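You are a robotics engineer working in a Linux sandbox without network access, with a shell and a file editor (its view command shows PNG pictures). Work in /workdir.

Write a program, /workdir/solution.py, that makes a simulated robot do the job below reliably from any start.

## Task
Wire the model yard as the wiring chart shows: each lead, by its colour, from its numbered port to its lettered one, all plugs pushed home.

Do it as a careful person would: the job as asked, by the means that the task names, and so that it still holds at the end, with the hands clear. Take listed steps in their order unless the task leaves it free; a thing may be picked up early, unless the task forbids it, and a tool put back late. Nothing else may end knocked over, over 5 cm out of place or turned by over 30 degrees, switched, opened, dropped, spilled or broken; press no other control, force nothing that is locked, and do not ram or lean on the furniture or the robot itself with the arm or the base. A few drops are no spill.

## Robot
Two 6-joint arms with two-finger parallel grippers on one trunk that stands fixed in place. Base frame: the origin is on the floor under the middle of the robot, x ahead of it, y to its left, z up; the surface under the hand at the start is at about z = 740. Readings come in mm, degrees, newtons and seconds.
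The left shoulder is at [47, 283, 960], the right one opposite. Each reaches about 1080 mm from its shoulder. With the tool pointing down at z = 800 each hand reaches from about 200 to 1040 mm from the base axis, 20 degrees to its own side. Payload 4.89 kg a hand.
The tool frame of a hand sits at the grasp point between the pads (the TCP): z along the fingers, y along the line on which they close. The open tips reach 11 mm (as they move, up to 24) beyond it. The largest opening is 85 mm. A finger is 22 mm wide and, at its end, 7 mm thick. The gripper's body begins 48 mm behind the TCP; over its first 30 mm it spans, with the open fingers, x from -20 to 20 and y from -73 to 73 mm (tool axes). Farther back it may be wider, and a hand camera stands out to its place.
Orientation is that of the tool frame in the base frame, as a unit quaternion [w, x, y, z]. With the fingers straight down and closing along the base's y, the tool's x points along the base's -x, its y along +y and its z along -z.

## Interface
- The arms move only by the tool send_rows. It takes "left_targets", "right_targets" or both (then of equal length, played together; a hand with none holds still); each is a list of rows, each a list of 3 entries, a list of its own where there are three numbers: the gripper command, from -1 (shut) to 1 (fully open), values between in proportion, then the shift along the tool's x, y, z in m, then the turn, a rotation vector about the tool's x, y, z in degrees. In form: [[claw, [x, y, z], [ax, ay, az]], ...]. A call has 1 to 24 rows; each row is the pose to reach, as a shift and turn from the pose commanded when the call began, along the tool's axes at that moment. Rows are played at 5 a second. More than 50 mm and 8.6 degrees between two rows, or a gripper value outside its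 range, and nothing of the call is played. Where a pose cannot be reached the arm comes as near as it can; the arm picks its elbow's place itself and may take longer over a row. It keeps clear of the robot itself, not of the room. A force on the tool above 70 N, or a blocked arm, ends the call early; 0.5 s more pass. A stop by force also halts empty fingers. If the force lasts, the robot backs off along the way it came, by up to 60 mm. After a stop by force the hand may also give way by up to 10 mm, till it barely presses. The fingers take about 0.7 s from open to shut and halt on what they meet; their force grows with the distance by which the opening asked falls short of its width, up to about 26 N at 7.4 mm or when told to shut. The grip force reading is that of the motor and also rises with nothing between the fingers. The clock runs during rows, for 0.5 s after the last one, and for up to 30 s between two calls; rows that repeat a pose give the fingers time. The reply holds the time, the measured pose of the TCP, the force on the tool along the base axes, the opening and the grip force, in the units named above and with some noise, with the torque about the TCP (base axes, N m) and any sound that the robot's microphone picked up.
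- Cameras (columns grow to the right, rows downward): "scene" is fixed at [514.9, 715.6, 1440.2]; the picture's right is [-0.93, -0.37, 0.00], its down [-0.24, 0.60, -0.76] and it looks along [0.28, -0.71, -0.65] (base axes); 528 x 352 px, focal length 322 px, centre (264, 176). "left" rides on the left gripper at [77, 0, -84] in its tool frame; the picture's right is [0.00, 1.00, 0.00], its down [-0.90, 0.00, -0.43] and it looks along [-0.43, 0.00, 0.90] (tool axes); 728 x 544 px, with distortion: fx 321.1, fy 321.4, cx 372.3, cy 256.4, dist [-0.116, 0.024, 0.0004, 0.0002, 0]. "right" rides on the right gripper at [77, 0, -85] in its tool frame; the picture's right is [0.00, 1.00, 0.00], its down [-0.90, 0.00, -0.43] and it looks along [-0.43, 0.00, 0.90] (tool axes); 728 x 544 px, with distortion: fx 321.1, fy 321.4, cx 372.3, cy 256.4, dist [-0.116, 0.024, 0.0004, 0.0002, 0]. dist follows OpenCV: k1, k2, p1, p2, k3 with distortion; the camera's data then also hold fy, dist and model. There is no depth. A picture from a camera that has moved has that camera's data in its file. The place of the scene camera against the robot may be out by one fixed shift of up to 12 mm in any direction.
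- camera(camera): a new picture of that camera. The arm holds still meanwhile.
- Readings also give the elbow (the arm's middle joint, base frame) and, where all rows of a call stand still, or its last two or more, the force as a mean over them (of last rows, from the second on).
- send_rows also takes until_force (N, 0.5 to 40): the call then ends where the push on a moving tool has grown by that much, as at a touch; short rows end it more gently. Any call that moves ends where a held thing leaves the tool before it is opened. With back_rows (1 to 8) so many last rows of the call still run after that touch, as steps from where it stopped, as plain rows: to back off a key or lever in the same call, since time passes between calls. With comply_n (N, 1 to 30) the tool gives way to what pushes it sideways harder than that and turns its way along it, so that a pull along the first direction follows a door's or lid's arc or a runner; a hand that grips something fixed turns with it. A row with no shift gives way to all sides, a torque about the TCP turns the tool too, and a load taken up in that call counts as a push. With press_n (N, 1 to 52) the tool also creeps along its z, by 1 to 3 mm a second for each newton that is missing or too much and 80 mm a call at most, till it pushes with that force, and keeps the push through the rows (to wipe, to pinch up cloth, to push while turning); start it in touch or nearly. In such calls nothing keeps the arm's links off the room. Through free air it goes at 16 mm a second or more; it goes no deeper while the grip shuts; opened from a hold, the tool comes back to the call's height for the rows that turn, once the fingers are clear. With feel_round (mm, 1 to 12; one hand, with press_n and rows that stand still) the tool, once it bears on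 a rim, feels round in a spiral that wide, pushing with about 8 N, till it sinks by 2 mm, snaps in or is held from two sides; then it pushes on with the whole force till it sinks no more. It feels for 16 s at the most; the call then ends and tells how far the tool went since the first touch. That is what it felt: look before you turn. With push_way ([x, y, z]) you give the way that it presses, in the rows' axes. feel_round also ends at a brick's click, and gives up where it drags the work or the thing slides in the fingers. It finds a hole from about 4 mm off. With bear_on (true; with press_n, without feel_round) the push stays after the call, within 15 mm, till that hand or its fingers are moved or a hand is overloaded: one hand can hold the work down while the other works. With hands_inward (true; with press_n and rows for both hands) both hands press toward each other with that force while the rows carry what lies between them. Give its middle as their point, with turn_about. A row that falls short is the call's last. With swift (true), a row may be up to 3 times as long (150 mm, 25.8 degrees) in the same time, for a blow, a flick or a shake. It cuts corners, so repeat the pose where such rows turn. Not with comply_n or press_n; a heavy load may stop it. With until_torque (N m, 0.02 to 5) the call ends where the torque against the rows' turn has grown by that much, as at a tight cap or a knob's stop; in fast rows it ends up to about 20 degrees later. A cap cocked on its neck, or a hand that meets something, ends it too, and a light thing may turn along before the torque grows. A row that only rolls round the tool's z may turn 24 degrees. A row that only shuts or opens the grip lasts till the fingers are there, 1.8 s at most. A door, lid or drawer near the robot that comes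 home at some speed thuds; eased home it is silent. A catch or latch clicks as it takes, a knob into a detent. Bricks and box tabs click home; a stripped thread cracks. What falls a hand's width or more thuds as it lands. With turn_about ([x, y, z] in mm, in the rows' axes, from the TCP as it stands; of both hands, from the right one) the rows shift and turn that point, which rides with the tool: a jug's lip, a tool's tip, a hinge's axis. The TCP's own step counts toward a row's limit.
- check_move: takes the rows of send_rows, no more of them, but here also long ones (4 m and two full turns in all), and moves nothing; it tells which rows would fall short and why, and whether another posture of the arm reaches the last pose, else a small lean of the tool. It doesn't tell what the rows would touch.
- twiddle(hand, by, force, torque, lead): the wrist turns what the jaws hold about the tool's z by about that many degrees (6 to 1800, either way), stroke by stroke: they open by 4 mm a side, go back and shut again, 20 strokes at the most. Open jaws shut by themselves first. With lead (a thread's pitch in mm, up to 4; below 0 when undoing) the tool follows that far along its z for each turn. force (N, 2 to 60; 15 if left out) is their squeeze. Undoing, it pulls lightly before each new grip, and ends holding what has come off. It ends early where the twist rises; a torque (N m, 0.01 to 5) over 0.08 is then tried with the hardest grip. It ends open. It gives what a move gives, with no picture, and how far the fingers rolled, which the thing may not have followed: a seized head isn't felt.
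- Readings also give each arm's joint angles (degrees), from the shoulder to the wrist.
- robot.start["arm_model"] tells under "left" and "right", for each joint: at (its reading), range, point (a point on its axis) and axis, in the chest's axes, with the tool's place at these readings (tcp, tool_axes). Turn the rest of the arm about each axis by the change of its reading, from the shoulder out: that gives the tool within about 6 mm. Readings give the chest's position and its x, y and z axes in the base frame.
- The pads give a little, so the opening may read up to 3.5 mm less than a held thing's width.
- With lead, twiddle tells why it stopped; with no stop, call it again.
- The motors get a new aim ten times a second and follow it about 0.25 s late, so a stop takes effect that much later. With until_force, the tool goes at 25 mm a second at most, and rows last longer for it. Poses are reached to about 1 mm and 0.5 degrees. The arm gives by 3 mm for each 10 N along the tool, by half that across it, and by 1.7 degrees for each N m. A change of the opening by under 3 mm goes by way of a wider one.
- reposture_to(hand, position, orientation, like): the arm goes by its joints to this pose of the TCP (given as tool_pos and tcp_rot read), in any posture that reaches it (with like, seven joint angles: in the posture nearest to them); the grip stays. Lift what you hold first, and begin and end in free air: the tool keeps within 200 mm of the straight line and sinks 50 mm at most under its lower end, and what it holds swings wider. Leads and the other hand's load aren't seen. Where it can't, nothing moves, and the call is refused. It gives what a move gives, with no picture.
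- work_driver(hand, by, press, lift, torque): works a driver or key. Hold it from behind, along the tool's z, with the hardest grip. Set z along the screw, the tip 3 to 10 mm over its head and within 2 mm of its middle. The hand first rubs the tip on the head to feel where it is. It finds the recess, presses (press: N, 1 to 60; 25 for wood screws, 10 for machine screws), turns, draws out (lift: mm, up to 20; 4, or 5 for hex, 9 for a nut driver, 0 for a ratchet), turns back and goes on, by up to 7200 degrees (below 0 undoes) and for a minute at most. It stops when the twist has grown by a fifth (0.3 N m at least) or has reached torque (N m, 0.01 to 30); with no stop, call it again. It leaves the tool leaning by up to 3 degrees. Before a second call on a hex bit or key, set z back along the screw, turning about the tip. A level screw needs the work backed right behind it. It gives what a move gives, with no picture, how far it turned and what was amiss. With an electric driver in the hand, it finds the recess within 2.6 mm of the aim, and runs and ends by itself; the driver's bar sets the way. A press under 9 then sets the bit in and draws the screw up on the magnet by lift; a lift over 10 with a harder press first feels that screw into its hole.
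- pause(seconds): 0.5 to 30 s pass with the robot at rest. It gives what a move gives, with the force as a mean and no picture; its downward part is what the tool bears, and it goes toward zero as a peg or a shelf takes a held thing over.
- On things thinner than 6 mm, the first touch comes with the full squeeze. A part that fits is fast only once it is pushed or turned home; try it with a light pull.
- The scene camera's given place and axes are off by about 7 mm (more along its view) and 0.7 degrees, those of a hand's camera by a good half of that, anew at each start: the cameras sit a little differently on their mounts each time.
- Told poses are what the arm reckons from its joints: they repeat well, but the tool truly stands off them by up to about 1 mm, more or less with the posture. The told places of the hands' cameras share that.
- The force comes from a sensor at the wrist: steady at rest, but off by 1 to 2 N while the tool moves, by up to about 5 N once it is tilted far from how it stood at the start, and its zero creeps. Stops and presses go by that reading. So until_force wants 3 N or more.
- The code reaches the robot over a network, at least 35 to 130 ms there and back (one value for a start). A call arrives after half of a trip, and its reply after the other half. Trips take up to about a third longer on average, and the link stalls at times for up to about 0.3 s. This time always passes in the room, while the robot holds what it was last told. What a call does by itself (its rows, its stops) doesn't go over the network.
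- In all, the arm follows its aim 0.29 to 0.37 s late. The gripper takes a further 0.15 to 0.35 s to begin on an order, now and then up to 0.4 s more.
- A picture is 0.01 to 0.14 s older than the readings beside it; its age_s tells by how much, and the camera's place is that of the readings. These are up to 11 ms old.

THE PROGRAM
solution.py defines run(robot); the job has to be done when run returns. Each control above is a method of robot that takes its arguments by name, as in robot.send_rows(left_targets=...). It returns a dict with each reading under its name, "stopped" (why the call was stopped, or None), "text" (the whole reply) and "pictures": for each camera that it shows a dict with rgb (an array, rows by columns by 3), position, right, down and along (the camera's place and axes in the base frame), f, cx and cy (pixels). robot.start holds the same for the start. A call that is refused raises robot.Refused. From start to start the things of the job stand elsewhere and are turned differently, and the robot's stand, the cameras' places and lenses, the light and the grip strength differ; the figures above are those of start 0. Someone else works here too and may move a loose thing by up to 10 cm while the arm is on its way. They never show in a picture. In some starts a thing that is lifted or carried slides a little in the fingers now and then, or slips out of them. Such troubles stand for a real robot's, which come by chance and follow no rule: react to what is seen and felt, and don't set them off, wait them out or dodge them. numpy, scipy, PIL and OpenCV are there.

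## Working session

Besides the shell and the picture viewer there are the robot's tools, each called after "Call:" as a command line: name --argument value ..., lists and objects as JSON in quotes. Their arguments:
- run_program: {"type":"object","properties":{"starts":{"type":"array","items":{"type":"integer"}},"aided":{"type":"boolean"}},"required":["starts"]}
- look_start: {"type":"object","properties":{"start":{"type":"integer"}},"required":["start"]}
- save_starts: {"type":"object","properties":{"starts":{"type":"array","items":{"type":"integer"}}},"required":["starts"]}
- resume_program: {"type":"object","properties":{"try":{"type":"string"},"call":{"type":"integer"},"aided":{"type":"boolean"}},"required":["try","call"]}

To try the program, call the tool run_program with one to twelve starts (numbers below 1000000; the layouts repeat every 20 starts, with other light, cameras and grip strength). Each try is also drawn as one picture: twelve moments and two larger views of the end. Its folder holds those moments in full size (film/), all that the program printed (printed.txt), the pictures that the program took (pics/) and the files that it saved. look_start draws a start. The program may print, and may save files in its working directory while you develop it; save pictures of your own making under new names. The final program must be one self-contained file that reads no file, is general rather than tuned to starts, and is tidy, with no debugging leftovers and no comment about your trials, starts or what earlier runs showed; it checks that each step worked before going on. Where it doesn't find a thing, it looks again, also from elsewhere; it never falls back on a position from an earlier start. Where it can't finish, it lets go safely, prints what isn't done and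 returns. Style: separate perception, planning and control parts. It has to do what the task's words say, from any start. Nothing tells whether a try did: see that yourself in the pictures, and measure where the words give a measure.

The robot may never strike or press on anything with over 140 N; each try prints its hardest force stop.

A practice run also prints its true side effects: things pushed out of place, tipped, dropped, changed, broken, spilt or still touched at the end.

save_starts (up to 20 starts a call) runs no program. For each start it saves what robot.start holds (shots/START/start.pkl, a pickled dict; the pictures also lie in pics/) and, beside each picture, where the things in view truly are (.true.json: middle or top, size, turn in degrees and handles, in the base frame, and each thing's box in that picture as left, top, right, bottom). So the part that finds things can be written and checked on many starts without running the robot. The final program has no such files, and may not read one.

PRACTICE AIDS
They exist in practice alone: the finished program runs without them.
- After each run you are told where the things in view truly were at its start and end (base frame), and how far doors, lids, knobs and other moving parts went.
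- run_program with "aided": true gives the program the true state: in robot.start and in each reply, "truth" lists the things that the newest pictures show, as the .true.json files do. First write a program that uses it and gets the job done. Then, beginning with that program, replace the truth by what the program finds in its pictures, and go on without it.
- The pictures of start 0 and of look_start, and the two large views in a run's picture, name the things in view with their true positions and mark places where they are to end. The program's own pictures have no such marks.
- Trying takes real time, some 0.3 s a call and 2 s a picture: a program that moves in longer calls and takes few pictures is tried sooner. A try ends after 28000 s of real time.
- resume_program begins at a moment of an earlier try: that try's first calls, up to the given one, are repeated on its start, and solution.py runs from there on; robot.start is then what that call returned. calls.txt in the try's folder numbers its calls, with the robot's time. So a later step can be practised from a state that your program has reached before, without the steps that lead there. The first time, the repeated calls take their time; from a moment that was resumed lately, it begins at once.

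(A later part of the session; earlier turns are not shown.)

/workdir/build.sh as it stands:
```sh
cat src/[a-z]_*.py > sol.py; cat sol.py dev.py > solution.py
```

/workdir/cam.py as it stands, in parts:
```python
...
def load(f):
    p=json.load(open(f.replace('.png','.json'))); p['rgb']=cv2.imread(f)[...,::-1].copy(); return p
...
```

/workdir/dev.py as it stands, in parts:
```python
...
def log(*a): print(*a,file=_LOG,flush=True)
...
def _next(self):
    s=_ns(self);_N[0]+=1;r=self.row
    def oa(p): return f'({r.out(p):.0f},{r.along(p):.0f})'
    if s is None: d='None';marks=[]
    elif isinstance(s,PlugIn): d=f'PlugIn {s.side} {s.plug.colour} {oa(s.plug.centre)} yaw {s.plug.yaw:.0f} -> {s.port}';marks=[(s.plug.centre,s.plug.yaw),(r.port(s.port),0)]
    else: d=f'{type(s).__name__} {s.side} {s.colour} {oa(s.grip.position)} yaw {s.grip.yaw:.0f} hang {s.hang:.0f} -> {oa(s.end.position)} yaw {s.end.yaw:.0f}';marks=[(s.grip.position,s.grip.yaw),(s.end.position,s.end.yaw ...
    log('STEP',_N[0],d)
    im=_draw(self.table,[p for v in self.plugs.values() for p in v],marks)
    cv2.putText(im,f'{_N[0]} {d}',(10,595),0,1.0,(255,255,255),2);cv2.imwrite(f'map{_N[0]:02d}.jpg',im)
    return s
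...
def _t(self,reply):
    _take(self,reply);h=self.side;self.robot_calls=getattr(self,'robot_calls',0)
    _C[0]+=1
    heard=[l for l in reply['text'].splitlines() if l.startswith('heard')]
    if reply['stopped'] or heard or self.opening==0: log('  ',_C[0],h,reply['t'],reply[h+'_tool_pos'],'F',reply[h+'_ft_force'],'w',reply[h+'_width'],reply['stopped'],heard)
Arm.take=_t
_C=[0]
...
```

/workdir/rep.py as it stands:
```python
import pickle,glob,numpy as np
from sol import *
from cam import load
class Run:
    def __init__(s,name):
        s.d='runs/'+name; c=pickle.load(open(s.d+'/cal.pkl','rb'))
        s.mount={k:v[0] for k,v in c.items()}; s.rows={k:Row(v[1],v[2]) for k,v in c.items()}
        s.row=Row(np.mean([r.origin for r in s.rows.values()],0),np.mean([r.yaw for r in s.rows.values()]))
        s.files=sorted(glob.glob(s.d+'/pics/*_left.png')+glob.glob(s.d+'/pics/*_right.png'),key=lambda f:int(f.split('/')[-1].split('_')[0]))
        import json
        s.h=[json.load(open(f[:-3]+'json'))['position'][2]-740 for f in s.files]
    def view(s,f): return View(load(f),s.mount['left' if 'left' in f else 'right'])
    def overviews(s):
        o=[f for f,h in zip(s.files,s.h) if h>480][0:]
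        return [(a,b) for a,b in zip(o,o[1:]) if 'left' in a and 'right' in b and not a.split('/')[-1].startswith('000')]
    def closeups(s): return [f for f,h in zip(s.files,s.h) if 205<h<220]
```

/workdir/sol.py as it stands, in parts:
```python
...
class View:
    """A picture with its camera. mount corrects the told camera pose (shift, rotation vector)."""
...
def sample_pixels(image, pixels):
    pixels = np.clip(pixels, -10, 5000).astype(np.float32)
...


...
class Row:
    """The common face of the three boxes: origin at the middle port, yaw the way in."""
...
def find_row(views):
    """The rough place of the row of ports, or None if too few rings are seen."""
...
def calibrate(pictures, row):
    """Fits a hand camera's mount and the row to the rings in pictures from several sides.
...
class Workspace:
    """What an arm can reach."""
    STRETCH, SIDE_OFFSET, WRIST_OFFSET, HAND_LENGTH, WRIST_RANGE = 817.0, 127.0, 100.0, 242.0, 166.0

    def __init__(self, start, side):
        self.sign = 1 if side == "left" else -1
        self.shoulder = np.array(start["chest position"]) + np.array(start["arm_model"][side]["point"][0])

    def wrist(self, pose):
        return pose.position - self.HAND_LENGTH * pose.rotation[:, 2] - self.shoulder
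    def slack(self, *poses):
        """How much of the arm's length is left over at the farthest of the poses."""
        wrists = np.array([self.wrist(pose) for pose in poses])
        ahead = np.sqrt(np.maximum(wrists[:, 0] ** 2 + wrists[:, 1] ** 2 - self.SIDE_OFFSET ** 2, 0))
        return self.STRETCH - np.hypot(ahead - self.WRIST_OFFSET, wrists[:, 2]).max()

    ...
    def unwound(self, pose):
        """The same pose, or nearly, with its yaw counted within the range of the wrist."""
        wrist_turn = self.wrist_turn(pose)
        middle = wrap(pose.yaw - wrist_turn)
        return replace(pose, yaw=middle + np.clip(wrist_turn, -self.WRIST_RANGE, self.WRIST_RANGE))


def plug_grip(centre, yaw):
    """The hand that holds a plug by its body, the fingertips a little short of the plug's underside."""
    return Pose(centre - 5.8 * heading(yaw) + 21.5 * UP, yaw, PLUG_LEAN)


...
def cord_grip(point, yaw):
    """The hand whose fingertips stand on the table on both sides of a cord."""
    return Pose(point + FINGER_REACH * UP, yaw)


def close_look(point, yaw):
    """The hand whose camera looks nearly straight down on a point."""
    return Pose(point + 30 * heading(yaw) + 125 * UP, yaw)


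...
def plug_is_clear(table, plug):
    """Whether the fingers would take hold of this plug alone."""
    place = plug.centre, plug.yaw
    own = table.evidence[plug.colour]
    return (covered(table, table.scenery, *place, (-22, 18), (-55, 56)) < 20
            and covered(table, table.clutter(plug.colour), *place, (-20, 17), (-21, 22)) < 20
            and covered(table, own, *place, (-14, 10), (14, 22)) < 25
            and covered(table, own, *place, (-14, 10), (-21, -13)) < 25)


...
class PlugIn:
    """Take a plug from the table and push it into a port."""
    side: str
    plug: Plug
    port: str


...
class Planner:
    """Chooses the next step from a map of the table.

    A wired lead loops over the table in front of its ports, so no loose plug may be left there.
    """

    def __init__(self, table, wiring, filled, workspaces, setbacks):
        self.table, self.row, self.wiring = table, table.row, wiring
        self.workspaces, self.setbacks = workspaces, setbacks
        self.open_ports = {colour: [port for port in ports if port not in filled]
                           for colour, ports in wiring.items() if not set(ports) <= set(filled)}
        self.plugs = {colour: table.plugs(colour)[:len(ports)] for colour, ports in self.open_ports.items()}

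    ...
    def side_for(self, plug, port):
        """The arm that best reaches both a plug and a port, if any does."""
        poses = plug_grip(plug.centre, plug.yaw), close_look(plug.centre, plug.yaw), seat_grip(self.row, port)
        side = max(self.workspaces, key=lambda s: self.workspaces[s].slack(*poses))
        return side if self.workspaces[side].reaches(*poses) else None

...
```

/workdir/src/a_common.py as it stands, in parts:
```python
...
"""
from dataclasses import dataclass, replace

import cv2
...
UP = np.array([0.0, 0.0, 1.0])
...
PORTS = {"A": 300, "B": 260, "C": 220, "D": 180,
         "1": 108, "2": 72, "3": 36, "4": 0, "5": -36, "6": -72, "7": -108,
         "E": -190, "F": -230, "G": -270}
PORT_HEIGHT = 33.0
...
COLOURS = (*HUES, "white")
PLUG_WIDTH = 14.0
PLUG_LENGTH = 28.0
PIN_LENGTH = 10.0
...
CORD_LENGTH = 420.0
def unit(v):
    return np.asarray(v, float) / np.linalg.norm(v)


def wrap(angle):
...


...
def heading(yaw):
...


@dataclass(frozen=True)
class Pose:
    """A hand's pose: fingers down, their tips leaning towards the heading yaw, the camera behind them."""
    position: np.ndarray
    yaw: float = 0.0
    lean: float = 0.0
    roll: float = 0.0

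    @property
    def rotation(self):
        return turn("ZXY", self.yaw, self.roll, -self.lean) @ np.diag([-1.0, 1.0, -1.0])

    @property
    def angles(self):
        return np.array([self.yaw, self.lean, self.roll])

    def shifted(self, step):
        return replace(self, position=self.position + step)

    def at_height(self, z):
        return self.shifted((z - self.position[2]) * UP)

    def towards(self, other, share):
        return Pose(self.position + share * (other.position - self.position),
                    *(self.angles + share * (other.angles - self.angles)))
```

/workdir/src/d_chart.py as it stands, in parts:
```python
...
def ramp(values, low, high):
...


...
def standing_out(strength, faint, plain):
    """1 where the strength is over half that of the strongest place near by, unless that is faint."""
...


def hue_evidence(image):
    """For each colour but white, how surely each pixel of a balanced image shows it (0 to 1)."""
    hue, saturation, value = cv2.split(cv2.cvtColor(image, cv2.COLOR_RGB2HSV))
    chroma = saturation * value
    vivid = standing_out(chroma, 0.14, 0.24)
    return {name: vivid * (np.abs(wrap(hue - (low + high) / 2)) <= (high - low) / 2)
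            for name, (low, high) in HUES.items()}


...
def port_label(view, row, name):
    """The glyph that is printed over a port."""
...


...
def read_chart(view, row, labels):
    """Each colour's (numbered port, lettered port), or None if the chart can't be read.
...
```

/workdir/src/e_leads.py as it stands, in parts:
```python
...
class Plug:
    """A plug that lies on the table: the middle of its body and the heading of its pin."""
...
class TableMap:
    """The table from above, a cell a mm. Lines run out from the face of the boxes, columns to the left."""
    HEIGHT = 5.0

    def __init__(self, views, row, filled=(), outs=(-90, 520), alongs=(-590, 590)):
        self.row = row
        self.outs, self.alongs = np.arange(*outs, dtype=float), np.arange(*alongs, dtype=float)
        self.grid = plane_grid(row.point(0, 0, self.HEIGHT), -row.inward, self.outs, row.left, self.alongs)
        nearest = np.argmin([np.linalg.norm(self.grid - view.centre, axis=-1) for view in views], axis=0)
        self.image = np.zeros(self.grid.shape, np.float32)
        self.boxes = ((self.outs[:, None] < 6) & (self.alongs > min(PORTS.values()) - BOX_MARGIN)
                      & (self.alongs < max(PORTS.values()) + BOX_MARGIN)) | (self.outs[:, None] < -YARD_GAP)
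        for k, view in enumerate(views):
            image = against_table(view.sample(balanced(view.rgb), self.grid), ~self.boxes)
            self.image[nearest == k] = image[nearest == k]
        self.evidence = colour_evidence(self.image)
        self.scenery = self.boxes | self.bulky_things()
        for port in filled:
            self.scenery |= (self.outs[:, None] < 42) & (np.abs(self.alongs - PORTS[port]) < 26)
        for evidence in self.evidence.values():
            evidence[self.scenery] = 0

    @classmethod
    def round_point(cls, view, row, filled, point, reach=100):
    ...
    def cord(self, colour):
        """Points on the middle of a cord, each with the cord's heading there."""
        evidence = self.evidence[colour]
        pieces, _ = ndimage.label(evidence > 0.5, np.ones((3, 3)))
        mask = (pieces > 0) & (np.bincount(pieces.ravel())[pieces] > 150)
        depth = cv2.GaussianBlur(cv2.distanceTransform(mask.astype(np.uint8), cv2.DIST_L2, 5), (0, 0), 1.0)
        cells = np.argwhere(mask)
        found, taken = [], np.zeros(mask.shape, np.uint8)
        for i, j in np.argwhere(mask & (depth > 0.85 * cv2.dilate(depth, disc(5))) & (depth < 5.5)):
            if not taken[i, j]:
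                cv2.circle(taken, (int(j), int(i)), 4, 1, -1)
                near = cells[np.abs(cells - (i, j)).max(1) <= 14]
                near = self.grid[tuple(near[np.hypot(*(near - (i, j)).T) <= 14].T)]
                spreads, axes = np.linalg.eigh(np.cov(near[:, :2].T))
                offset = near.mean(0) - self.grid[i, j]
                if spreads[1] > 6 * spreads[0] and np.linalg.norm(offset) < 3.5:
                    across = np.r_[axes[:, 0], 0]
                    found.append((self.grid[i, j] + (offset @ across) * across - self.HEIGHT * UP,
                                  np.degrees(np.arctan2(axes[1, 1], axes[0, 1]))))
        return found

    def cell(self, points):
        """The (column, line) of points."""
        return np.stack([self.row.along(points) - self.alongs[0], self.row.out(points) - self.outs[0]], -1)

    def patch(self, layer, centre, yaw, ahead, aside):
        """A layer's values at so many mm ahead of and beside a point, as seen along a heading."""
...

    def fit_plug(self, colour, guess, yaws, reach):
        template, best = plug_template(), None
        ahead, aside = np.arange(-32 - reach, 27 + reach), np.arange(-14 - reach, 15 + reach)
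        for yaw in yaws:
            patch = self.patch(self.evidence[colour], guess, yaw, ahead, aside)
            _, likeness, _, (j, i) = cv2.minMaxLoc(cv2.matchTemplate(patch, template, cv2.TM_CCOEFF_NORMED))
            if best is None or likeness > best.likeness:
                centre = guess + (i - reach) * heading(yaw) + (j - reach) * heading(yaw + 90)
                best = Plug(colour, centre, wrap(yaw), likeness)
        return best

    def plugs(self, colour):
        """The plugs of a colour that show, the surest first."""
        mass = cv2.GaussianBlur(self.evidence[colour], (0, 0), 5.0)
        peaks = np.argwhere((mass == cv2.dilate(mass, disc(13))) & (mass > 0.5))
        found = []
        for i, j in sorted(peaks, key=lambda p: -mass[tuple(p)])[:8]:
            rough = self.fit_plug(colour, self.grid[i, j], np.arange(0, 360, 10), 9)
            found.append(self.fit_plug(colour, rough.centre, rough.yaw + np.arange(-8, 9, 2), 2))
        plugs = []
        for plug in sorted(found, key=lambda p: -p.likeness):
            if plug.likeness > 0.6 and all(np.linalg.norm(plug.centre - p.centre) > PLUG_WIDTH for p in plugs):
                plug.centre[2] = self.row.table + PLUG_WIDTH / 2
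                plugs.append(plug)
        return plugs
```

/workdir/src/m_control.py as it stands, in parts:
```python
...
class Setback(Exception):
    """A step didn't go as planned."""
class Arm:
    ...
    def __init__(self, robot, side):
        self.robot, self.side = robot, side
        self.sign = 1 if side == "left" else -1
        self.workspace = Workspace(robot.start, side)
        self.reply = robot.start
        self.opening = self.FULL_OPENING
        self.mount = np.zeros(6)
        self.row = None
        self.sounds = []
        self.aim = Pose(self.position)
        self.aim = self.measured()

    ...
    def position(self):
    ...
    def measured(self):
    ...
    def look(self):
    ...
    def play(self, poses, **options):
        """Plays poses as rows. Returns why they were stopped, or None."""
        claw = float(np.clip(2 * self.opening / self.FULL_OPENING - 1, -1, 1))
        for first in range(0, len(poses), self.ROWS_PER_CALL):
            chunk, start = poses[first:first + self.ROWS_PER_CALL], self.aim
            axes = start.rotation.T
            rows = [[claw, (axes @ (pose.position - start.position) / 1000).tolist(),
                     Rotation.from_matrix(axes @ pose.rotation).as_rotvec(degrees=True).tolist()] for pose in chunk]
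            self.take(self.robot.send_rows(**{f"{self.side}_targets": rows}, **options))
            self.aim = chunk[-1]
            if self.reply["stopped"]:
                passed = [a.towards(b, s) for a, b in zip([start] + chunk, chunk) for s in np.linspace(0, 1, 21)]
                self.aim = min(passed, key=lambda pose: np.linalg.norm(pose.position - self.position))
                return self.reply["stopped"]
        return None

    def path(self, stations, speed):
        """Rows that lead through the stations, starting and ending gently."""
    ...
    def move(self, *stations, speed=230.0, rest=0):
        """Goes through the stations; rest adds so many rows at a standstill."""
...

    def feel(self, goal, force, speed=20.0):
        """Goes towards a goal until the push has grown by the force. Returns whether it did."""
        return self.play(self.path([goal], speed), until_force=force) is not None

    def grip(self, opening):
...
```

```bash
cd /workdir && grep -h "None \[\]" runs/006_start{41,57,59}/log.txt | grep -v "w 1[34]\." | sed 's/.* w //; s/ None.*//' | sort -n | uniq -c | tr '\n' ';'
python - <<'EOF'
s=open('src/d_chart.py').read()
s=s.replace('''    chroma = saturation * value
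    vivid = standing_out(chroma, 0.14, 0.24)
''','''    chroma = saturation * value * ramp(saturation, 0.12, 0.22) * (1 - ramp(image.min(2), 0.95, 1.1))
    vivid = standing_out(chroma, 0.14, 0.24)
''')
open('src/d_chart.py','w').write(s)
s=open('src/e_leads.py').read()
s=s.replace('''    HEIGHT = 5.0

    def __init__(self, views, row, filled=(), outs=(-90, 520), alongs=(-590, 590)):
        self.row = row
''','''
    def __init__(self, views, row, filled=(), outs=(-90, 520), alongs=(-590, 590), height=5.0):
        self.row = row
''').replace("row.point(0, 0, self.HEIGHT)","row.point(0, 0, height)")
s=s.replace('''                    found.append((self.grid[i, j] + (offset @ across) * across - self.HEIGHT * UP,
                                  np.degrees(np.arctan2(axes[1, 1], axes[0, 1]))))''','''                    point = self.grid[i, j] + (offset @ across) * across
                    found.append((np.r_[point[:2], self.row.table], bearing(axes[:, 1])))''')
s=s.replace("plug.likeness > 0.6 and","plug.likeness > 0.72 and")
s=s.replace("    def fit_plug(self",'''    def holds(self, port, colour):
        """Whether a plug of this colour stands in a port; for a map at the height of the ports."""
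        body = self.patch(self.evidence[colour], self.row.port(port), self.row.yaw, np.arange(-26, -8), np.arange(-4, 5))
        return body.mean() > 0.4

    def fit_plug(self''')
open('src/e_leads.py','w').write(s)
s=open('src/a_common.py').read()
s=s.replace('''@dataclass(frozen=True)
class Pose''','''def bearing(vector):
    return np.degrees(np.arctan2(vector[1], vector[0]))


def distance(a, b):
    """The distance between two points as seen from above."""
    return float(np.hypot(a[0] - b[0], a[1] - b[1]))


@dataclass(frozen=True)
class Pose''')
s=s.replace("from dataclasses import dataclass, replace\n","from collections import Counter\nfrom dataclasses import dataclass, replace\nfrom functools import cached_property\n")
s=s.replace('''    @property
    def rotation(self):''','''    @cached_property
    def rotation(self):''')
open('src/a_common.py','w').write(s)
EOF
cat > src/h_plan.py <<'EOF'
# ======================================================================================
# Planning
# ======================================================================================

FINGER_REACH = 23.7    # how far the nearly shut fingertips reach beyond the tool's centre point
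PLUG_LEAN = 10.0
HALF_LEAD = (CORD_LENGTH + PLUG_LENGTH) / 2    # from the middle of a cord to the middle of a plug
LOOP_REACH = 232.0     # how far from the boxes a wired lead may lie
FARTHEST = 480.0       # how far from the boxes a cord is laid down at most


class Workspace:
    """What an arm can reach."""
    STRETCH, SIDE_OFFSET, WRIST_OFFSET, HAND_LENGTH = 817.0, 127.0, 100.0, 242.0
    WRIST_RANGE, SHOULDER_ROOM = 166.0, 288.0

    def __init__(self, start, side):
        self.sign = 1 if side == "left" else -1
        self.shoulders = {name: np.add(start["chest position"], start["arm_model"][name]["point"][0])
                          for name in ("left", "right")}
        self.shoulder = self.shoulders[side]

    def wrist(self, pose):
        return pose.position - self.HAND_LENGTH * pose.rotation[:, 2]

    def slack(self, *poses):
        """How much of the arm's length is left over at the farthest of the poses."""
        wrists = np.array([self.wrist(pose) for pose in poses]) - self.shoulder
        ahead = np.sqrt(np.maximum(wrists[:, 0] ** 2 + wrists[:, 1] ** 2 - self.SIDE_OFFSET ** 2, 0))
        return self.STRETCH - np.hypot(ahead - self.WRIST_OFFSET, wrists[:, 2]).max()

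    def reaches(self, *poses):
        return self.slack(*poses) > 22 and all(distance(self.wrist(pose), shoulder) > self.SHOULDER_ROOM
                                               for pose in poses for shoulder in self.shoulders.values())

    def wrist_turn(self, pose):
        arm = self.wrist(pose) - self.shoulder
        offset = np.degrees(np.arcsin(min(self.SIDE_OFFSET / np.hypot(*arm[:2]), 1)))
        return wrap(pose.yaw - bearing(arm) - self.sign * offset)

    def unwound(self, pose):
        """The same pose, or nearly, with its yaw counted within the range of the wrist."""
        wrist_turn = self.wrist_turn(pose)
        middle = wrap(pose.yaw - wrist_turn)
        return replace(pose, yaw=middle + np.clip(wrist_turn, -self.WRIST_RANGE, self.WRIST_RANGE))


def plug_grip(centre, yaw):
    """The hand that holds a plug by its body, the fingertips a little short of the plug's underside."""
    return Pose(centre - 5.8 * heading(yaw) + 21.5 * UP, yaw, PLUG_LEAN)


def seat_grip(row, port):
    """The hand that holds a plug which is home in a port; a held plug hangs a little low."""
    return plug_grip(row.port(port) - PLUG_LENGTH / 2 * row.inward + 1.3 * UP, row.yaw)


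def cord_grip(point, yaw):
    """The hand whose fingertips stand on the table on both sides of a cord."""
    return Pose(point + FINGER_REACH * UP, yaw)


def close_look(point, yaw):
    """The hand whose camera looks nearly straight down on a point."""
    return Pose(point + 30 * heading(yaw) + 125 * UP, yaw)


def covered(table, layer, centre, yaw, ahead, aside):
    return table.patch(layer, centre, yaw, np.arange(*ahead), np.arange(*aside)).sum()


def plug_is_clear(table, plug):
    """Whether the fingers would take hold of this plug alone."""
    place = plug.centre, plug.yaw
    own = table.evidence[plug.colour]
    return (covered(table, table.scenery, *place, (-22, 18), (-55, 56)) < 20
            and covered(table, table.clutter(plug.colour), *place, (-18, 15), (-20, 21)) < 25
            and covered(table, own, *place, (-14, 10), (15, 22)) < 25
            and covered(table, own, *place, (-14, 10), (-21, -14)) < 25)


def clear_cord(table, colour):
    """The places, with their headings, where the fingers would take hold of this cord alone."""
    clutter, own = table.clutter(colour), table.evidence[colour]
    scenery = table.scenery.astype(np.float32)
    return [place for place in table.cord(colour)
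            if covered(table, scenery, *place, (-16, 17), (-30, 31)) < 20
            and covered(table, clutter, *place, (-14, 15), (-15, 16)) < 8
            and covered(table, own, *place, (-12, 13), (10, 17)) < 12
            and covered(table, own, *place, (-12, 13), (-16, -9)) < 12]


def towed(plug, grip, goal):
    """Where a plug comes to lie when its cord is drawn from one point to another."""
    length = min(distance(plug.centre, grip), distance(plug.centre, goal))
    yaw = bearing(plug.centre - goal)
    return replace(plug, centre=goal + length * heading(yaw) + PLUG_WIDTH / 2 * UP, yaw=yaw)


@dataclass
class PlugIn:
    """Take a plug from the table and push it into a port."""
    side: str
    plug: Plug
    port: str

    @property
    def colour(self):
        return self.plug.colour


@dataclass
class Shift:
    """Take a lead by its cord and draw it over the table, or carry it by air, to a better place."""
    side: str
    colour: str
    grip: Pose
    end: Pose
    by_air: bool
    cost: float


class Memory:
    """What has been done and tried so far."""

    def __init__(self):
        self.filled = {}
        self.shifts = Counter()
        self.failures = []

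    def failed_at(self, colour, point):
        return sum(c == colour and distance(p, point) < 12 for c, p in self.failures)


class Planner:
    """Chooses the next step from a map of the table.

    A wired lead loops over the table in front of its ports, so loose plugs are cleared from there first.
    """
    MOST_SHIFTS = 4

    def __init__(self, table, wiring, workspaces, memory):
        self.table, self.row, self.wiring = table, table.row, wiring
        self.workspaces, self.memory = workspaces, memory
        self.open_ports = {colour: sorted(set(ports) - set(memory.filled), key=PORTS.get)
                           for colour, ports in wiring.items() if set(ports) - set(memory.filled)}
        self.plugs = {colour: sorted(table.plugs(colour)[:len(ports)], key=lambda plug: self.row.along(plug.centre))
                      for colour, ports in self.open_ports.items()}
        self.seats = {port: seat_grip(self.row, port) for port in PORTS}
        self.shifts = {}

    def next_step(self):
        ready = {colour: self.plug_in(colour) for colour in self.open_ports}
        in_the_way = {colour: self.under_loop(colour) + ([] if ready[colour] else [colour]) for colour in ready}
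        for colour in sorted(ready, key=lambda c: (not self.started(c), len(in_the_way[c]), self.span(c))):
            if not in_the_way[colour]:
                return ready[colour]
            shifts = [shift for shift in map(self.best_shift, in_the_way[colour]) if shift]
            if shifts:
                return min(shifts, key=lambda shift: shift.cost)
        return next(filter(None, ready.values()), None) or self.any_plug_in()

    def started(self, colour):
        return len(self.open_ports[colour]) == 1

    def span(self, colour):
        return max([distance(plug.centre, self.row.port(port))
                    for plug in self.plugs[colour] for port in self.open_ports[colour]], default=np.inf)

    def depth_in_loop(self, colour, point):
        """How far a point lies within the wedge that a lead will cover once it is wired."""
        first, second = (PORTS[port] for port in self.wiring[colour])
        out = self.row.out(point)
        half_width = abs(first - second) / 2 * (1 - ramp(out, 70, LOOP_REACH)) + 42
        return min(LOOP_REACH - out, half_width - abs(self.row.along(point) - (first + second) / 2))

    def under_loop(self, colour):
        """The other leads with a plug where this one will lie."""
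        return [other for other, plugs in self.plugs.items()
                if not (other == colour or self.started(colour) or self.started(other))
                and any(self.depth_in_loop(colour, plug.centre) > 0 for plug in plugs)]

    # -- plugging in

    def side_for(self, plug, port):
        """The arm that best reaches both a plug and a port, if any does."""
        poses = plug_grip(plug.centre, plug.yaw), close_look(plug.centre, plug.yaw), self.seats[port]
        sides = [side for side, workspace in self.workspaces.items() if workspace.reaches(*poses)]
        return max(sides, key=lambda side: self.workspaces[side].slack(*poses), default=None)

    def can_take(self, plug):
        return plug_is_clear(self.table, plug) and self.memory.failed_at(plug.colour, plug.centre) < 2

    def plug_in(self, colour):
        """The next plug of a lead, provided that the lead can be finished from where it lies."""
        plugs, ports = self.plugs[colour], self.open_ports[colour]
        steps = [PlugIn(self.side_for(plug, port), plug, port) for plug, port in zip(plugs, ports)]
        if len(steps) < len(ports) or not all(step.side and self.can_take(step.plug) for step in steps):
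            return None
        if len(steps) == 1:
            return steps[0]
        right, left = steps
        spans = distance(self.row.port(right.port), left.plug.centre), distance(self.row.port(left.port), right.plug.centre)
        if PORTS[right.port] > self.row.along(left.plug.centre):
            first = 1
        elif PORTS[left.port] < self.row.along(right.plug.centre):
            first = 0
        else:
            first = int(np.argmin(spans))
        return steps[first] if spans[first] < CORD_LENGTH else None

    def any_plug_in(self):
        """Any plug that can be taken, even if the rest of its lead has to trail after it."""
        steps = [PlugIn(self.side_for(plug, port), plug, port) for colour, plugs in self.plugs.items()
                 for plug in plugs if self.can_take(plug) for port in self.open_ports[colour]]
        return min((step for step in steps if step.side), default=None,
                   key=lambda step: distance(step.plug.centre, self.row.port(step.port)))

    # -- shifting

    def best_shift(self, colour):
        if colour not in self.shifts:
            options = self.shift_options(colour) if self.memory.shifts[colour] < self.MOST_SHIFTS else []
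            self.shifts[colour] = next(filter(None, (self.with_arm(colour, *option) for option in
                                                     sorted(options, key=lambda option: option[0]))), None)
        return self.shifts[colour]

    def with_arm(self, colour, cost, place, goal, swing, by_air):
        """The shift with the arm and the way round of the hand that suit it best."""
        point, yaw = place
        choices = []
        for side, workspace in self.workspaces.items():
            for way in (yaw, yaw + 180):
                grip, end = cord_grip(point, way), cord_grip(goal, way + swing)
                poses = [grip, end, close_look(point, way)]
                if by_air:
                    poses += [grip.shifted(290 * UP), end.shifted(290 * UP + 270 * self.row.inward)]
                turns = np.array([workspace.wrist_turn(grip), workspace.wrist_turn(end)])
                if workspace.reaches(*poses) and max(*np.abs(turns), np.ptp(turns)) < workspace.WRIST_RANGE:
                    strain = np.abs(turns).sum() - workspace.sign * (self.row.along(point) + self.row.along(goal))
                    choices.append((strain, Shift(side, colour, grip, end, by_air, cost)))
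        return min(choices, key=lambda choice: choice[0])[1] if choices else None

    def shift_options(self, colour):
        """Ways to shift a lead, as (cost, place on the cord, its goal, swing of the hand, by air)."""
        plugs = self.plugs[colour]
        places = [place for place in clear_cord(self.table, colour) if not self.memory.failed_at(colour, place[0])]
        clutter = self.table.clutter(colour) > 0.5
        options = []
        if len(plugs) == 2 and places:
            bend = max(places, key=lambda place: min(distance(place[0], plug.centre) for plug in plugs))
            off_middle = max(HALF_LEAD - min(distance(bend[0], plug.centre) for plug in plugs), 0)
            room = self.table.room(clutter)
            options += self.drags(colour, bend, plugs, room, off_middle / 50)
            if off_middle < 18:
                options += self.flights(colour, bend, room)
        for plug in plugs:
            behind = [place for place in places if 50 < distance(place[0], plug.centre) < 130
                      and abs(wrap(bearing(plug.centre - place[0]) - plug.yaw)) < 14]
            if behind:
                place = min(behind, key=lambda place: abs(distance(place[0], plug.centre) - 70))
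                rest = (self.table.evidence[colour] > 0.5) & ~self.table.strip(plug.centre, place[0], 24)
                options += self.drags(colour, place, [plug], self.table.room(clutter | rest), 0.5)
        if not options and places:
            place = max(places, key=lambda place: distance(place[0], self.row.port(self.wiring[colour][0])))
            options += self.drags(colour, place, [], self.table.room(clutter), 6.0)
        return options

    def trouble(self, colour, moved, kept, room):
        """How badly the plugs of a lead would lie."""
        cost = 3 * sum(1 - ramp(room(plug.centre), 24, 50) for plug in moved)
        cost += 3 * sum(not self.can_take(plug) for plug in kept)
        if len(moved) == 2:
            cost += 4 * (1 - ramp(distance(moved[0].centre, moved[1].centre), 28, 42))
        plugs = sorted(moved + kept, key=lambda plug: self.row.along(plug.centre))
        for plug, port in zip(plugs, self.open_ports[colour]):
            cost += 2 * (self.side_for(plug, port) is None)
            if not self.started(colour):
                depths = [self.depth_in_loop(other, plug.centre) for other in self.open_ports if other != colour]
                cost += 3 * ramp(max(depths, default=-99), -15, 0)
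                cost += max(max(distance(plug.centre, self.row.port(p)) for p in self.wiring[colour]) - 330, 0) / 90
        return cost

    def drags(self, colour, place, plugs, room, extra):
        """Ways to draw a place on the cord over the table, with the plugs in tow."""
        point = place[0]
        kept = [plug for plug in self.plugs[colour] if not any(plug is p for p in plugs)]
        behind = np.mean([plug.centre for plug in plugs], axis=0) if plugs else self.row.point(0, self.row.along(point))
        tether = np.inf
        if self.started(colour):
            port = self.row.port(next(port for port in self.wiring[colour] if port in self.memory.filled))
            tether = CORD_LENGTH + 15 - 1.15 * distance(point, behind) if plugs else max(distance(point, port), 230)
        options = []
        for length in np.arange(50, 330, 20):
            for swerve in np.arange(-60, 61, 10) if len(plugs) == 2 else np.arange(-120, 121, 15):
                goal = point + length * heading(bearing(point - behind) + swerve)
                if (min(self.row.out(point) + 20, 240) < self.row.out(goal) < FARTHEST and abs(self.row.along(goal)) < 420
                        and (tether == np.inf or distance(goal, port) < tether)
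                        and self.table.free_of_scenery(point, goal)):
                    moved = [towed(plug, point, goal) for plug in plugs]
                    crowded = np.mean([room(point + share * (goal - point)) < 20 for share in (0.25, 0.5, 0.75, 1)])
                    swing = wrap(bearing(behind - goal) - bearing(behind - point))
                    cost = extra + crowded + length / 600 + (swerve / 70) ** 2 * len(plugs) / 2
                    options.append((cost + self.trouble(colour, moved, kept, room), place, goal, swing, False))
        return options

    def flights(self, colour, bend, room):
        """Ways to carry a lead by its bend and lay it down with its plugs towards the boxes."""
        point, yaw = bend
        pointing = bearing(np.mean([plug.centre for plug in self.plugs[colour]], axis=0) - point)
        skew = wrap(2 * (yaw - pointing - 90)) / 2
        if abs(skew) > 28:
            return []
        entangled = min(room(place[0]) for place in self.table.cord(colour)) < 10
        options = []
        for along in np.arange(-400, 401, 20):
            goal = self.row.point(FARTHEST - 8, along)
            moved = [Plug(colour, goal + HALF_LEAD * self.row.inward + side * self.row.left, self.row.yaw, 1.0)
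                     for side in (-36, 36)]
            crowded = np.mean([room(goal + ahead * self.row.inward) < 45 for ahead in (0, 50, 100, 150)])
            cost = 1.2 + 2 * entangled + 2 * crowded + abs(along - np.mean([PORTS[p] for p in self.wiring[colour]])) / 400
            options.append((cost + self.trouble(colour, moved, [], room), bend, goal, self.row.yaw - pointing - skew, True))
        return options


EOF
python - <<'EOF'
s=open('/workdir/src/e_leads.py').read()
s=s.replace("    def cell(self, points):",'''    def room(self, obstacles):
        """A function that tells how far a point is from the nearest obstacle."""
        gaps = cv2.distanceTransform((~obstacles).astype(np.uint8), cv2.DIST_L2, 5)
        return lambda point: sample_pixels(gaps, self.cell(point)[None, None])[0, 0]

    def strip(self, start, end, half_width):
        mask = np.zeros(self.scenery.shape, np.uint8)
        return cv2.line(mask, *(self.cell(point).astype(int).tolist() for point in (start, end)), 1, 2 * half_width) > 0

    def free_of_scenery(self, start, end):
        way = self.cell(np.linspace(start, end, 8)[1:])
        return sample_pixels(self.scenery_gaps, way[None]).min() > 30

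    def cell(self, points):''')
s=s.replace('''            evidence[self.scenery] = 0
''','''            evidence[self.scenery] = 0
        self.scenery_gaps = cv2.distanceTransform((~self.scenery).astype(np.uint8), cv2.DIST_L2, 5)
''')
open('/workdir/src/e_leads.py','w').write(s)
s=open('/workdir/src/m_control.py').read()
s=s.replace('''            if self.reply["stopped"]:
                passed = [a.towards(b, s) for a, b in zip([start] + chunk, chunk) for s in np.linspace(0, 1, 21)]
                self.aim = min(passed, key=lambda pose: np.linalg.norm(pose.position - self.position))
                return self.reply["stopped"]
''','''            stop = self.reply["stopped"]
            if stop:
                passed = [a.towards(b, s) for a, b in zip([start] + chunk, chunk) for s in np.linspace(0, 1, 21)]
                on_line = min(passed, key=lambda pose: np.linalg.norm(pose.position - self.position))
                self.aim = on_line if "on the row's line" in stop else self.measured()
                return stop
''')
s=s.replace('''    def feel(self, goal, force, speed=20.0):
        """Goes towards a goal until the push has grown by the force. Returns whether it did."""
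        return self.play(self.path([goal], speed), until_force=force) is not None
''','''    def feel(self, *stations, force, speed=25.0):
        """Goes through the stations until the push has grown by the force. Returns whether it did."""
        return self.play(self.path(stations, speed), until_force=force) is not None
''')
open('/workdir/src/m_control.py','w').write(s)
EOF
cat > src/n_skills.py <<'EOF'
class Hand(Arm):
    """What an arm does with plugs and cords."""
    PLUG_OPENING, CORD_OPENING = 26.0, 18.0
    CARRY_HEIGHT = 100.0
    HANG = HALF_LEAD + PLUG_LENGTH / 2 + PIN_LENGTH    # how far a lead hangs down from its middle

    def over(self, pose, height):
        return pose.at_height(self.row.table + height)

    def go_home(self, along=270.0):
        """Rises, opens and goes to where the camera overlooks this side of the table."""
        if self.aim.position[2] < self.row.table + 120:
            self.move(self.over(self.aim, 130))
        home = Pose(self.row.point(255, self.sign * along, 450), self.row.yaw)
        if self.opening < self.FULL_OPENING or np.linalg.norm(home.position - self.aim.position) > 5:
            self.opening = self.FULL_OPENING
            self.move(home, rest=1)

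    def look_closely(self, point, yaw, filled):
        self.move(self.workspace.unwound(close_look(point, yaw)), rest=2)
        return TableMap.round_point(self.look(), self.row, filled, point)

    # -- plugs

    def pick_plug(self, expected, filled):
        self.opening = self.PLUG_OPENING
        table = self.look_closely(expected.centre, expected.yaw, filled)
        plug = min(table.plugs(expected.colour), key=lambda p: distance(p.centre, expected.centre), default=None)
        if plug is None or distance(plug.centre, expected.centre) > 20:
            raise Setback(f"the {expected.colour} plug is not where it was")
        if not plug_is_clear(table, plug):
            raise Setback(f"the {plug.colour} plug is hemmed in")
        grip = self.workspace.unwound(plug_grip(plug.centre, plug.yaw))
        self.place(grip.shifted(50 * UP), grip.shifted(16 * UP))
        if self.feel(grip, force=8):
            raise Setback(f"the fingers met something beside the {plug.colour} plug")
        self.grip(0)
        self.taken_at = grip
        if abs(self.width - PLUG_WIDTH) > 1.2:
            raise Setback(f"the fingers closed to {self.width} mm on the {plug.colour} plug")

    def push_home(self, port):
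        """Carries the held plug to a port and pushes it in until it snaps."""
        inward = self.row.inward
        seat = seat_grip(self.row, port)
        ready = seat.shifted(-16 * inward)
        lifted = self.over(self.aim, self.CARRY_HEIGHT)
        self.place(lifted, self.over(ready.shifted(-15 * inward), self.CARRY_HEIGHT), ready.shifted(15 * UP), ready,
                   speed=150)
        for rise in (0, 3, -3, 6, -6, 9):
            if rise:
                self.move(self.aim.shifted(-self.row.out(ready.position) * inward + self.row.out(self.aim.position) * inward),
                          speed=40)
                self.place(ready.shifted(rise * UP), speed=40)
            if abs(self.width - PLUG_WIDTH) > 2:
                raise Setback(f"the plug for port {port} has slipped")
            self.sounds.clear()
            for depth in (6, 12):
                blocked = self.feel(seat.shifted(depth * inward + rise * UP), force=20, speed=15)
                if "snap" in self.sounds:
                    return
                if blocked:
                    break
        self.move(self.aim.shifted(-25 * inward), speed=40)
        raise Setback(f"the plug doesn't go into port {port}")

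    def leave_plug(self):
        self.taken_at = None
        self.grip(self.PLUG_OPENING - 2)
        self.move(self.aim.shifted(60 * UP - 10 * self.row.inward), speed=120)

    # -- cords

    def pick_cord(self, colour, expected, filled):
        self.opening = self.CORD_OPENING
        point = expected.position - FINGER_REACH * UP
        table = self.look_closely(point, expected.yaw, filled)
        place = min(clear_cord(table, colour), key=lambda p: distance(p[0], point), default=None)
        if place is None or distance(place[0], point) > 20:
            raise Setback(f"the {colour} cord can't be taken where it was")
        grip = self.workspace.unwound(cord_grip(place[0], expected.yaw + wrap(2 * (place[1] - expected.yaw)) / 2))
        self.place(grip.shifted(40 * UP), grip.shifted(8 * UP))
        self.feel(grip.shifted(-4 * UP), force=4, speed=10)
        self.move(self.aim.at_height(self.position[2] + 0.7))
        self.grip(0)
        self.taken_at = self.aim
        if not 1.5 < self.width < 5.5:
            raise Setback(f"the fingers closed to {self.width} mm on the {colour} cord")

    def drag(self, end, tethered):
        """Draws the held cord along just over the table; warily if its lead is plugged in."""
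        end = self.workspace.unwound(end)
        stations = [self.aim.towards(end, 0.1).shifted(16 * UP), self.aim.towards(end, 0.9).shifted(16 * UP)]
        if tethered:
            self.feel(*stations, force=5)
            self.move(self.aim.at_height(end.position[2] + 3), speed=60)
        else:
            self.move(*stations, end.shifted(3 * UP), speed=100)

    def fly(self, end):
        """Lifts the held lead clear of the table and lays it down so that it stays taut."""
        end, inward = self.workspace.unwound(end), self.row.inward
        self.move(self.aim.shifted((self.HANG + 35) * UP), speed=150)
        self.move(end.shifted((self.HANG + 20) * inward + (self.HANG + 35) * UP), speed=150, rest=4)
        arc = [end.shifted((self.HANG * (1 - np.sin(a)) + 20) * inward + (0.96 * self.HANG * np.cos(a) + 4) * UP)
               for a in np.radians(np.arange(0, 91, 15))]
        self.move(*arc, end.shifted(3 * UP), speed=120)

    def leave_cord(self):
        self.taken_at = None
        self.grip(self.CORD_OPENING)
        self.move(self.aim.shifted(100 * UP), speed=120)

    def back_out(self):
        """After a setback: puts what is still held back where it was taken, and lets go."""
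        taken_at, self.taken_at = self.taken_at, None
        try:
            if taken_at and self.width > 1.5 and np.linalg.norm(self.position - taken_at.position) > 10:
                self.move(self.over(self.aim, max(self.CARRY_HEIGHT, self.position[2] - self.row.table)),
                          self.over(taken_at, self.CARRY_HEIGHT), taken_at.shifted(12 * UP), speed=150)
                self.feel(taken_at.shifted(UP), force=5)
        finally:
            self.grip(self.PLUG_OPENING)


EOF
cat > src/p_job.py <<'EOF'
# ======================================================================================
# The job
# ======================================================================================

# Views of the ports that calibrate the left hand's camera; the right hand takes their mirror images.
# Each is (place along the row, distance, yaw, lean, roll). The last one faces the labels.
CALIBRATION_VIEWS = ((130, 300, 0, 15, 0), (130, 250, -40, 28, 0), (160, 230, 0, 30, 20),
                     (150, 250, 35, 28, 0), (100, 230, 0, 30, -20), (60, 250, 0, 42, 0))
CAMERA_PLACE, CAMERA_SIGHT = np.array([77.0, 0.0, -84.0]), unit([-0.35, 0.0, 0.94])


class Job:
    MOST_STEPS = 36

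    def __init__(self, robot):
        self.robot = robot
        self.hands = {side: Hand(robot, side) for side in ("left", "right")}
        self.labels = {}
        self.wiring = None
        self.memory = Memory()
        self.row = None

    def survey(self):
        for hand in self.hands.values():
            hand.move(Pose(np.array([500.0, hand.sign * 230, 1000]), 0, 15), rest=1)
        self.row = find_row([hand.look() for hand in self.hands.values()])
        for hand in self.hands.values():
            hand.row = self.row
        self.hands["right"].go_home(400)
        for hand in self.hands.values():
            self.calibrate_camera(hand)
            if self.wiring is None and len(self.labels) == len(PORTS):
                hand.move(Pose(self.row.point(130, hand.sign * 30, 280), self.row.yaw, 80), rest=1)
                self.wiring = read_chart(hand.look(), hand.row, self.labels)
            hand.go_home(400 if hand.side == "left" else 270)
        rows = [hand.row for hand in self.hands.values()]
        self.row = Row(np.mean([row.origin for row in rows], axis=0), np.mean([row.yaw for row in rows]))

    def calibrate_camera(self, hand):
        pictures = []
        for along, reach, yaw, lean, roll in CALIBRATION_VIEWS:
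            pose = Pose(self.row.point(0, hand.sign * along, 30), self.row.yaw + hand.sign * yaw, lean, hand.sign * roll)
            hand.move(pose.shifted(-pose.rotation @ (CAMERA_PLACE + reach * CAMERA_SIGHT)), rest=2)
            pictures.append(hand.look().picture)
        hand.mount, hand.row, misfit = calibrate(pictures, self.row)
        for name, along in PORTS.items():
            if hand.sign * along >= 0:
                self.labels[name] = port_label(View(pictures[-1], hand.mount), hand.row, name)

    def overview(self):
        for hand in sorted(self.hands.values(), key=lambda hand: hand.aim.position[2]):
            hand.go_home()
        return TableMap([hand.look() for hand in self.hands.values()], self.row, self.memory.filled)

    def make_room(self, side, *points):
        other = self.hands["right" if side == "left" else "left"]
        farthest = max(other.sign * self.row.along(point) for point in points)
        if farthest > -50:
            other.go_home(min(farthest + 340, 480 if other.side == "right" else 620))

    def inspect(self):
        """Looks at the ports from close by and forgets the plugs that are no longer in them."""
        for hand in self.hands.values():
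            hand.go_home()
        for hand in self.hands.values():
            hand.move(Pose(self.row.point(10, hand.sign * 150, 200), self.row.yaw), rest=1)
            table = TableMap([hand.look()], hand.row, outs=(0, 150), alongs=(-340, 340), height=PORT_HEIGHT + 3)
            for port, colour in list(self.memory.filled.items()):
                if hand.sign * (PORTS[port] + 1) > 0 and not table.holds(port, colour):
                    print(f"the {colour} plug has come out of port {port}")
                    del self.memory.filled[port]
            hand.go_home()

    def carry_out(self, step):
        hand, memory = self.hands[step.side], self.memory
        if isinstance(step, PlugIn):
            self.make_room(step.side, step.plug.centre, self.row.port(step.port))
            hand.pick_plug(step.plug, memory.filled)
            hand.push_home(step.port)
            memory.filled[step.port] = step.colour
            memory.shifts[step.colour] = 0
            hand.leave_plug()
        else:
            self.make_room(step.side, step.grip.position, step.end.position)
            hand.pick_cord(step.colour, step.grip, memory.filled)
            memory.shifts[step.colour] += 1
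            if step.by_air:
                hand.fly(step.end)
            else:
                hand.drag(step.end, tethered=step.colour in memory.filled.values())
            hand.leave_cord()

    def wire(self):
        workspaces = {side: hand.workspace for side, hand in self.hands.items()}
        for _ in range(self.MOST_STEPS):
            step = Planner(self.overview(), self.wiring, workspaces, self.memory).next_step()
            if step is None:
                break
            try:
                self.carry_out(step)
            except Setback as setback:
                print(setback)
                place = step.plug.centre if isinstance(step, PlugIn) else step.grip.position
                self.memory.failures.append((step.colour, place))
                self.hands[step.side].back_out()
        self.inspect()


def run(robot):
    job = Job(robot)
    job.survey()
    job.wire()
    print("filled", len(job.memory.filled))
EOF
python - <<'EOF'
s=open('/workdir/src/m_control.py').read()
s=s.replace("        self.sounds = []\n","        self.sounds = []\n        self.taken_at = None\n")
open('/workdir/src/m_control.py','w').write(s)
s=open('/workdir/dev.py').read()
s=s.replace("hang {s.hang:.0f}","{\"AIR\" if s.by_air else \"drag\"} c {s.cost:.1f}")
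s=s.replace("if reply['stopped'] or heard or self.opening==0: log('  ',_C[0],h,reply['t'],reply[h+'_tool_pos'],'F',reply[h+'_ft_force'],'w',reply[h+'_width'],reply['stopped'],heard)",
"if reply['stopped'] or heard or self.opening==0: log('  ',_C[0],h,reply['t'],reply[h+'_tool_pos'],'F',reply[h+'_ft_force'],'w',reply[h+'_width'],'TOUCH' if 'as was asked' in (reply['stopped'] or '') else reply['stopped'],heard)")
open('/workdir/dev.py','w').write(s)
EOF
sh build.sh; cat > t.py <<'EOF'
from rep import *
import time,sys
st=pickle.load(open('shots/0/start.pkl','rb'))
W={s:Workspace(st,s) for s in('left','right')}
wiring={'red': ('1', 'B'), 'orange': ('7', 'G'), 'yellow': ('3', 'D'), 'green': ('4', 'C'), 'blue': ('2', 'A'), 'purple': ('6', 'E'), 'white': ('5', 'F')}
for n in ('006_start41','006_start42','006_start57','006_start59'):
    r=Run(n); a,b=r.overviews()[0]; t0=time.time()
    m=TableMap([r.view(a),r.view(b)],r.row)
    p=Planner(m,wiring,W,Memory()); s=p.next_step()
    oa=lambda p:f'({r.row.out(p):.0f},{r.row.along(p):.0f})'
    print(n,type(s).__name__,s.colour,round(time.time()-t0,1),{c:[plug_is_clear(m,q) for q in v] for c,v in p.plugs.items()})
    for c in COLOURS:
        t0=time.time();s=p.best_shift(c); print('   ',c,s and (s.side,oa(s.grip.position),oa(s.end.position),round(s.grip.yaw),round(s.end.yaw),s.by_air,round(float(s.cost),1)),round(time.time()-t0,1))
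EOF
python t.py | sed 's/np.True_/T/g; s/np.False_/F/g'
```

```text
     14 0.0;      6 1.7;     13 2.0;     18 2.3;      8 2.4;     16 2.5;     12 2.6;     43 2.8;      4 2.9;      5 3.1;      4 3.3;006_start41 Shift orange 5.7 {'red': [T, T], 'orange': [T, T], 'yellow': [T, T], 'green': [F, F], 'blue': [F, F], 'purple': [T, T], 'white': [T, T]}
    red ('left', '(182,-102)', '(359,128)', 22, -41, False, 6.1) 0.0
    orange ('left', '(108,61)', '(321,147)', 346, 334, False, 5.7) 0.0
    yellow ('right', '(291,-313)', '(472,140)', 100, 90, True, 3.9) 1.3
    green ('left', '(353,-33)', '(472,140)', 287, 270, True, 3.9) 1.5
    blue ('left', '(358,244)', '(472,140)', 278, 270, True, 5.2) 1.5
    purple ('left', '(110,259)', '(320,89)', 327, 375, False, 5.9) 1.4
    white ('right', '(195,-227)', '(431,-97)', 4, -20, False, 5.1) 0.9
006_start42 Shift orange 6.4 {'red': [F, T], 'orange': [T, T], 'yellow': [T, F], 'green': [T, T], 'blue': [T, T], 'purple': [T, F], 'white': [T, T]}
    red ('right', '(175,-102)', '(310,132)', 342, 305, False, 4.5) 0.0
    orange ('right', '(111,-34)', '(378,-192)', 18, 30, False, 4.3) 0.0
    yellow ('right', '(213,-273)', '(472,100)', 59, 90, True, 4.2) 1.0
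    green ('left', '(314,187)', '(472,100)', 257, 270, True, 3.2) 1.7
    blue ('left', '(318,232)', '(368,229)', 298, 294, False, 0.3) 1.4
    purple ('left', '(86,170)', '(334,20)', 328, 377, False, 6.9) 1.0
    white ('right', '(256,-157)', '(472,-180)', 79, 90, True, 1.3) 2.0
006_start57 Shift purple 3.9 {'red': [T, T], 'orange': [F, T], 'yellow': [T, T], 'green': [F, F], 'blue': [T, T], 'purple': [T, T], 'white': [T, T]}
    red ('right', '(227,-63)', '(273,-45)', 13, 1, False, 5.3) 1.7
    orange ('right', '(102,-18)', '(391,-34)', 346, 359, False, 5.2) 1.9
    yellow ('right', '(213,-427)', '(472,120)', 117, 90, True, 4.2) 1.2
    green ('left', '(344,43)', '(461,264)', 278, 246, False, 5.2) 0.2
    blue ('left', '(149,247)', '(388,120)', 31, 31, False, 1.2) 1.3
    purple ('left', '(153,272)', '(345,83)', 343, 388, False, 6.4) 0.0
    white ('right', '(211,-214)', '(330,-265)', 341, 371, False, 4.0) 1.6
006_start59 Shift purple 5.6 {'red': [F, T], 'orange': [T, T], 'yellow': [T, T], 'green': [T, T], 'blue': [T, T], 'purple': [T, T], 'white': [T, F]}
    red ('right', '(179,-139)', '(399,18)', 352, 328, False, 6.1) 1.8
    orange ('right', '(285,-91)', '(372,-24)', 345, 325, False, 2.6) 0.0
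    yellow ('right', '(124,-407)', '(310,-159)', 8, -42, False, 5.4) 1.1
    green ('left', '(298,65)', '(459,10)', 283, 287, False, 3.8) 1.8
    blue ('left', '(248,322)', '(326,276)', 330, 364, False, 1.0) 1.2
    purple ('right', '(348,127)', '(472,-240)', 115, 90, True, 1.5) 0.0
    white ('right', '(225,-155)', '(470,-203)', 337, 348, False, 5.3) 0.5
```

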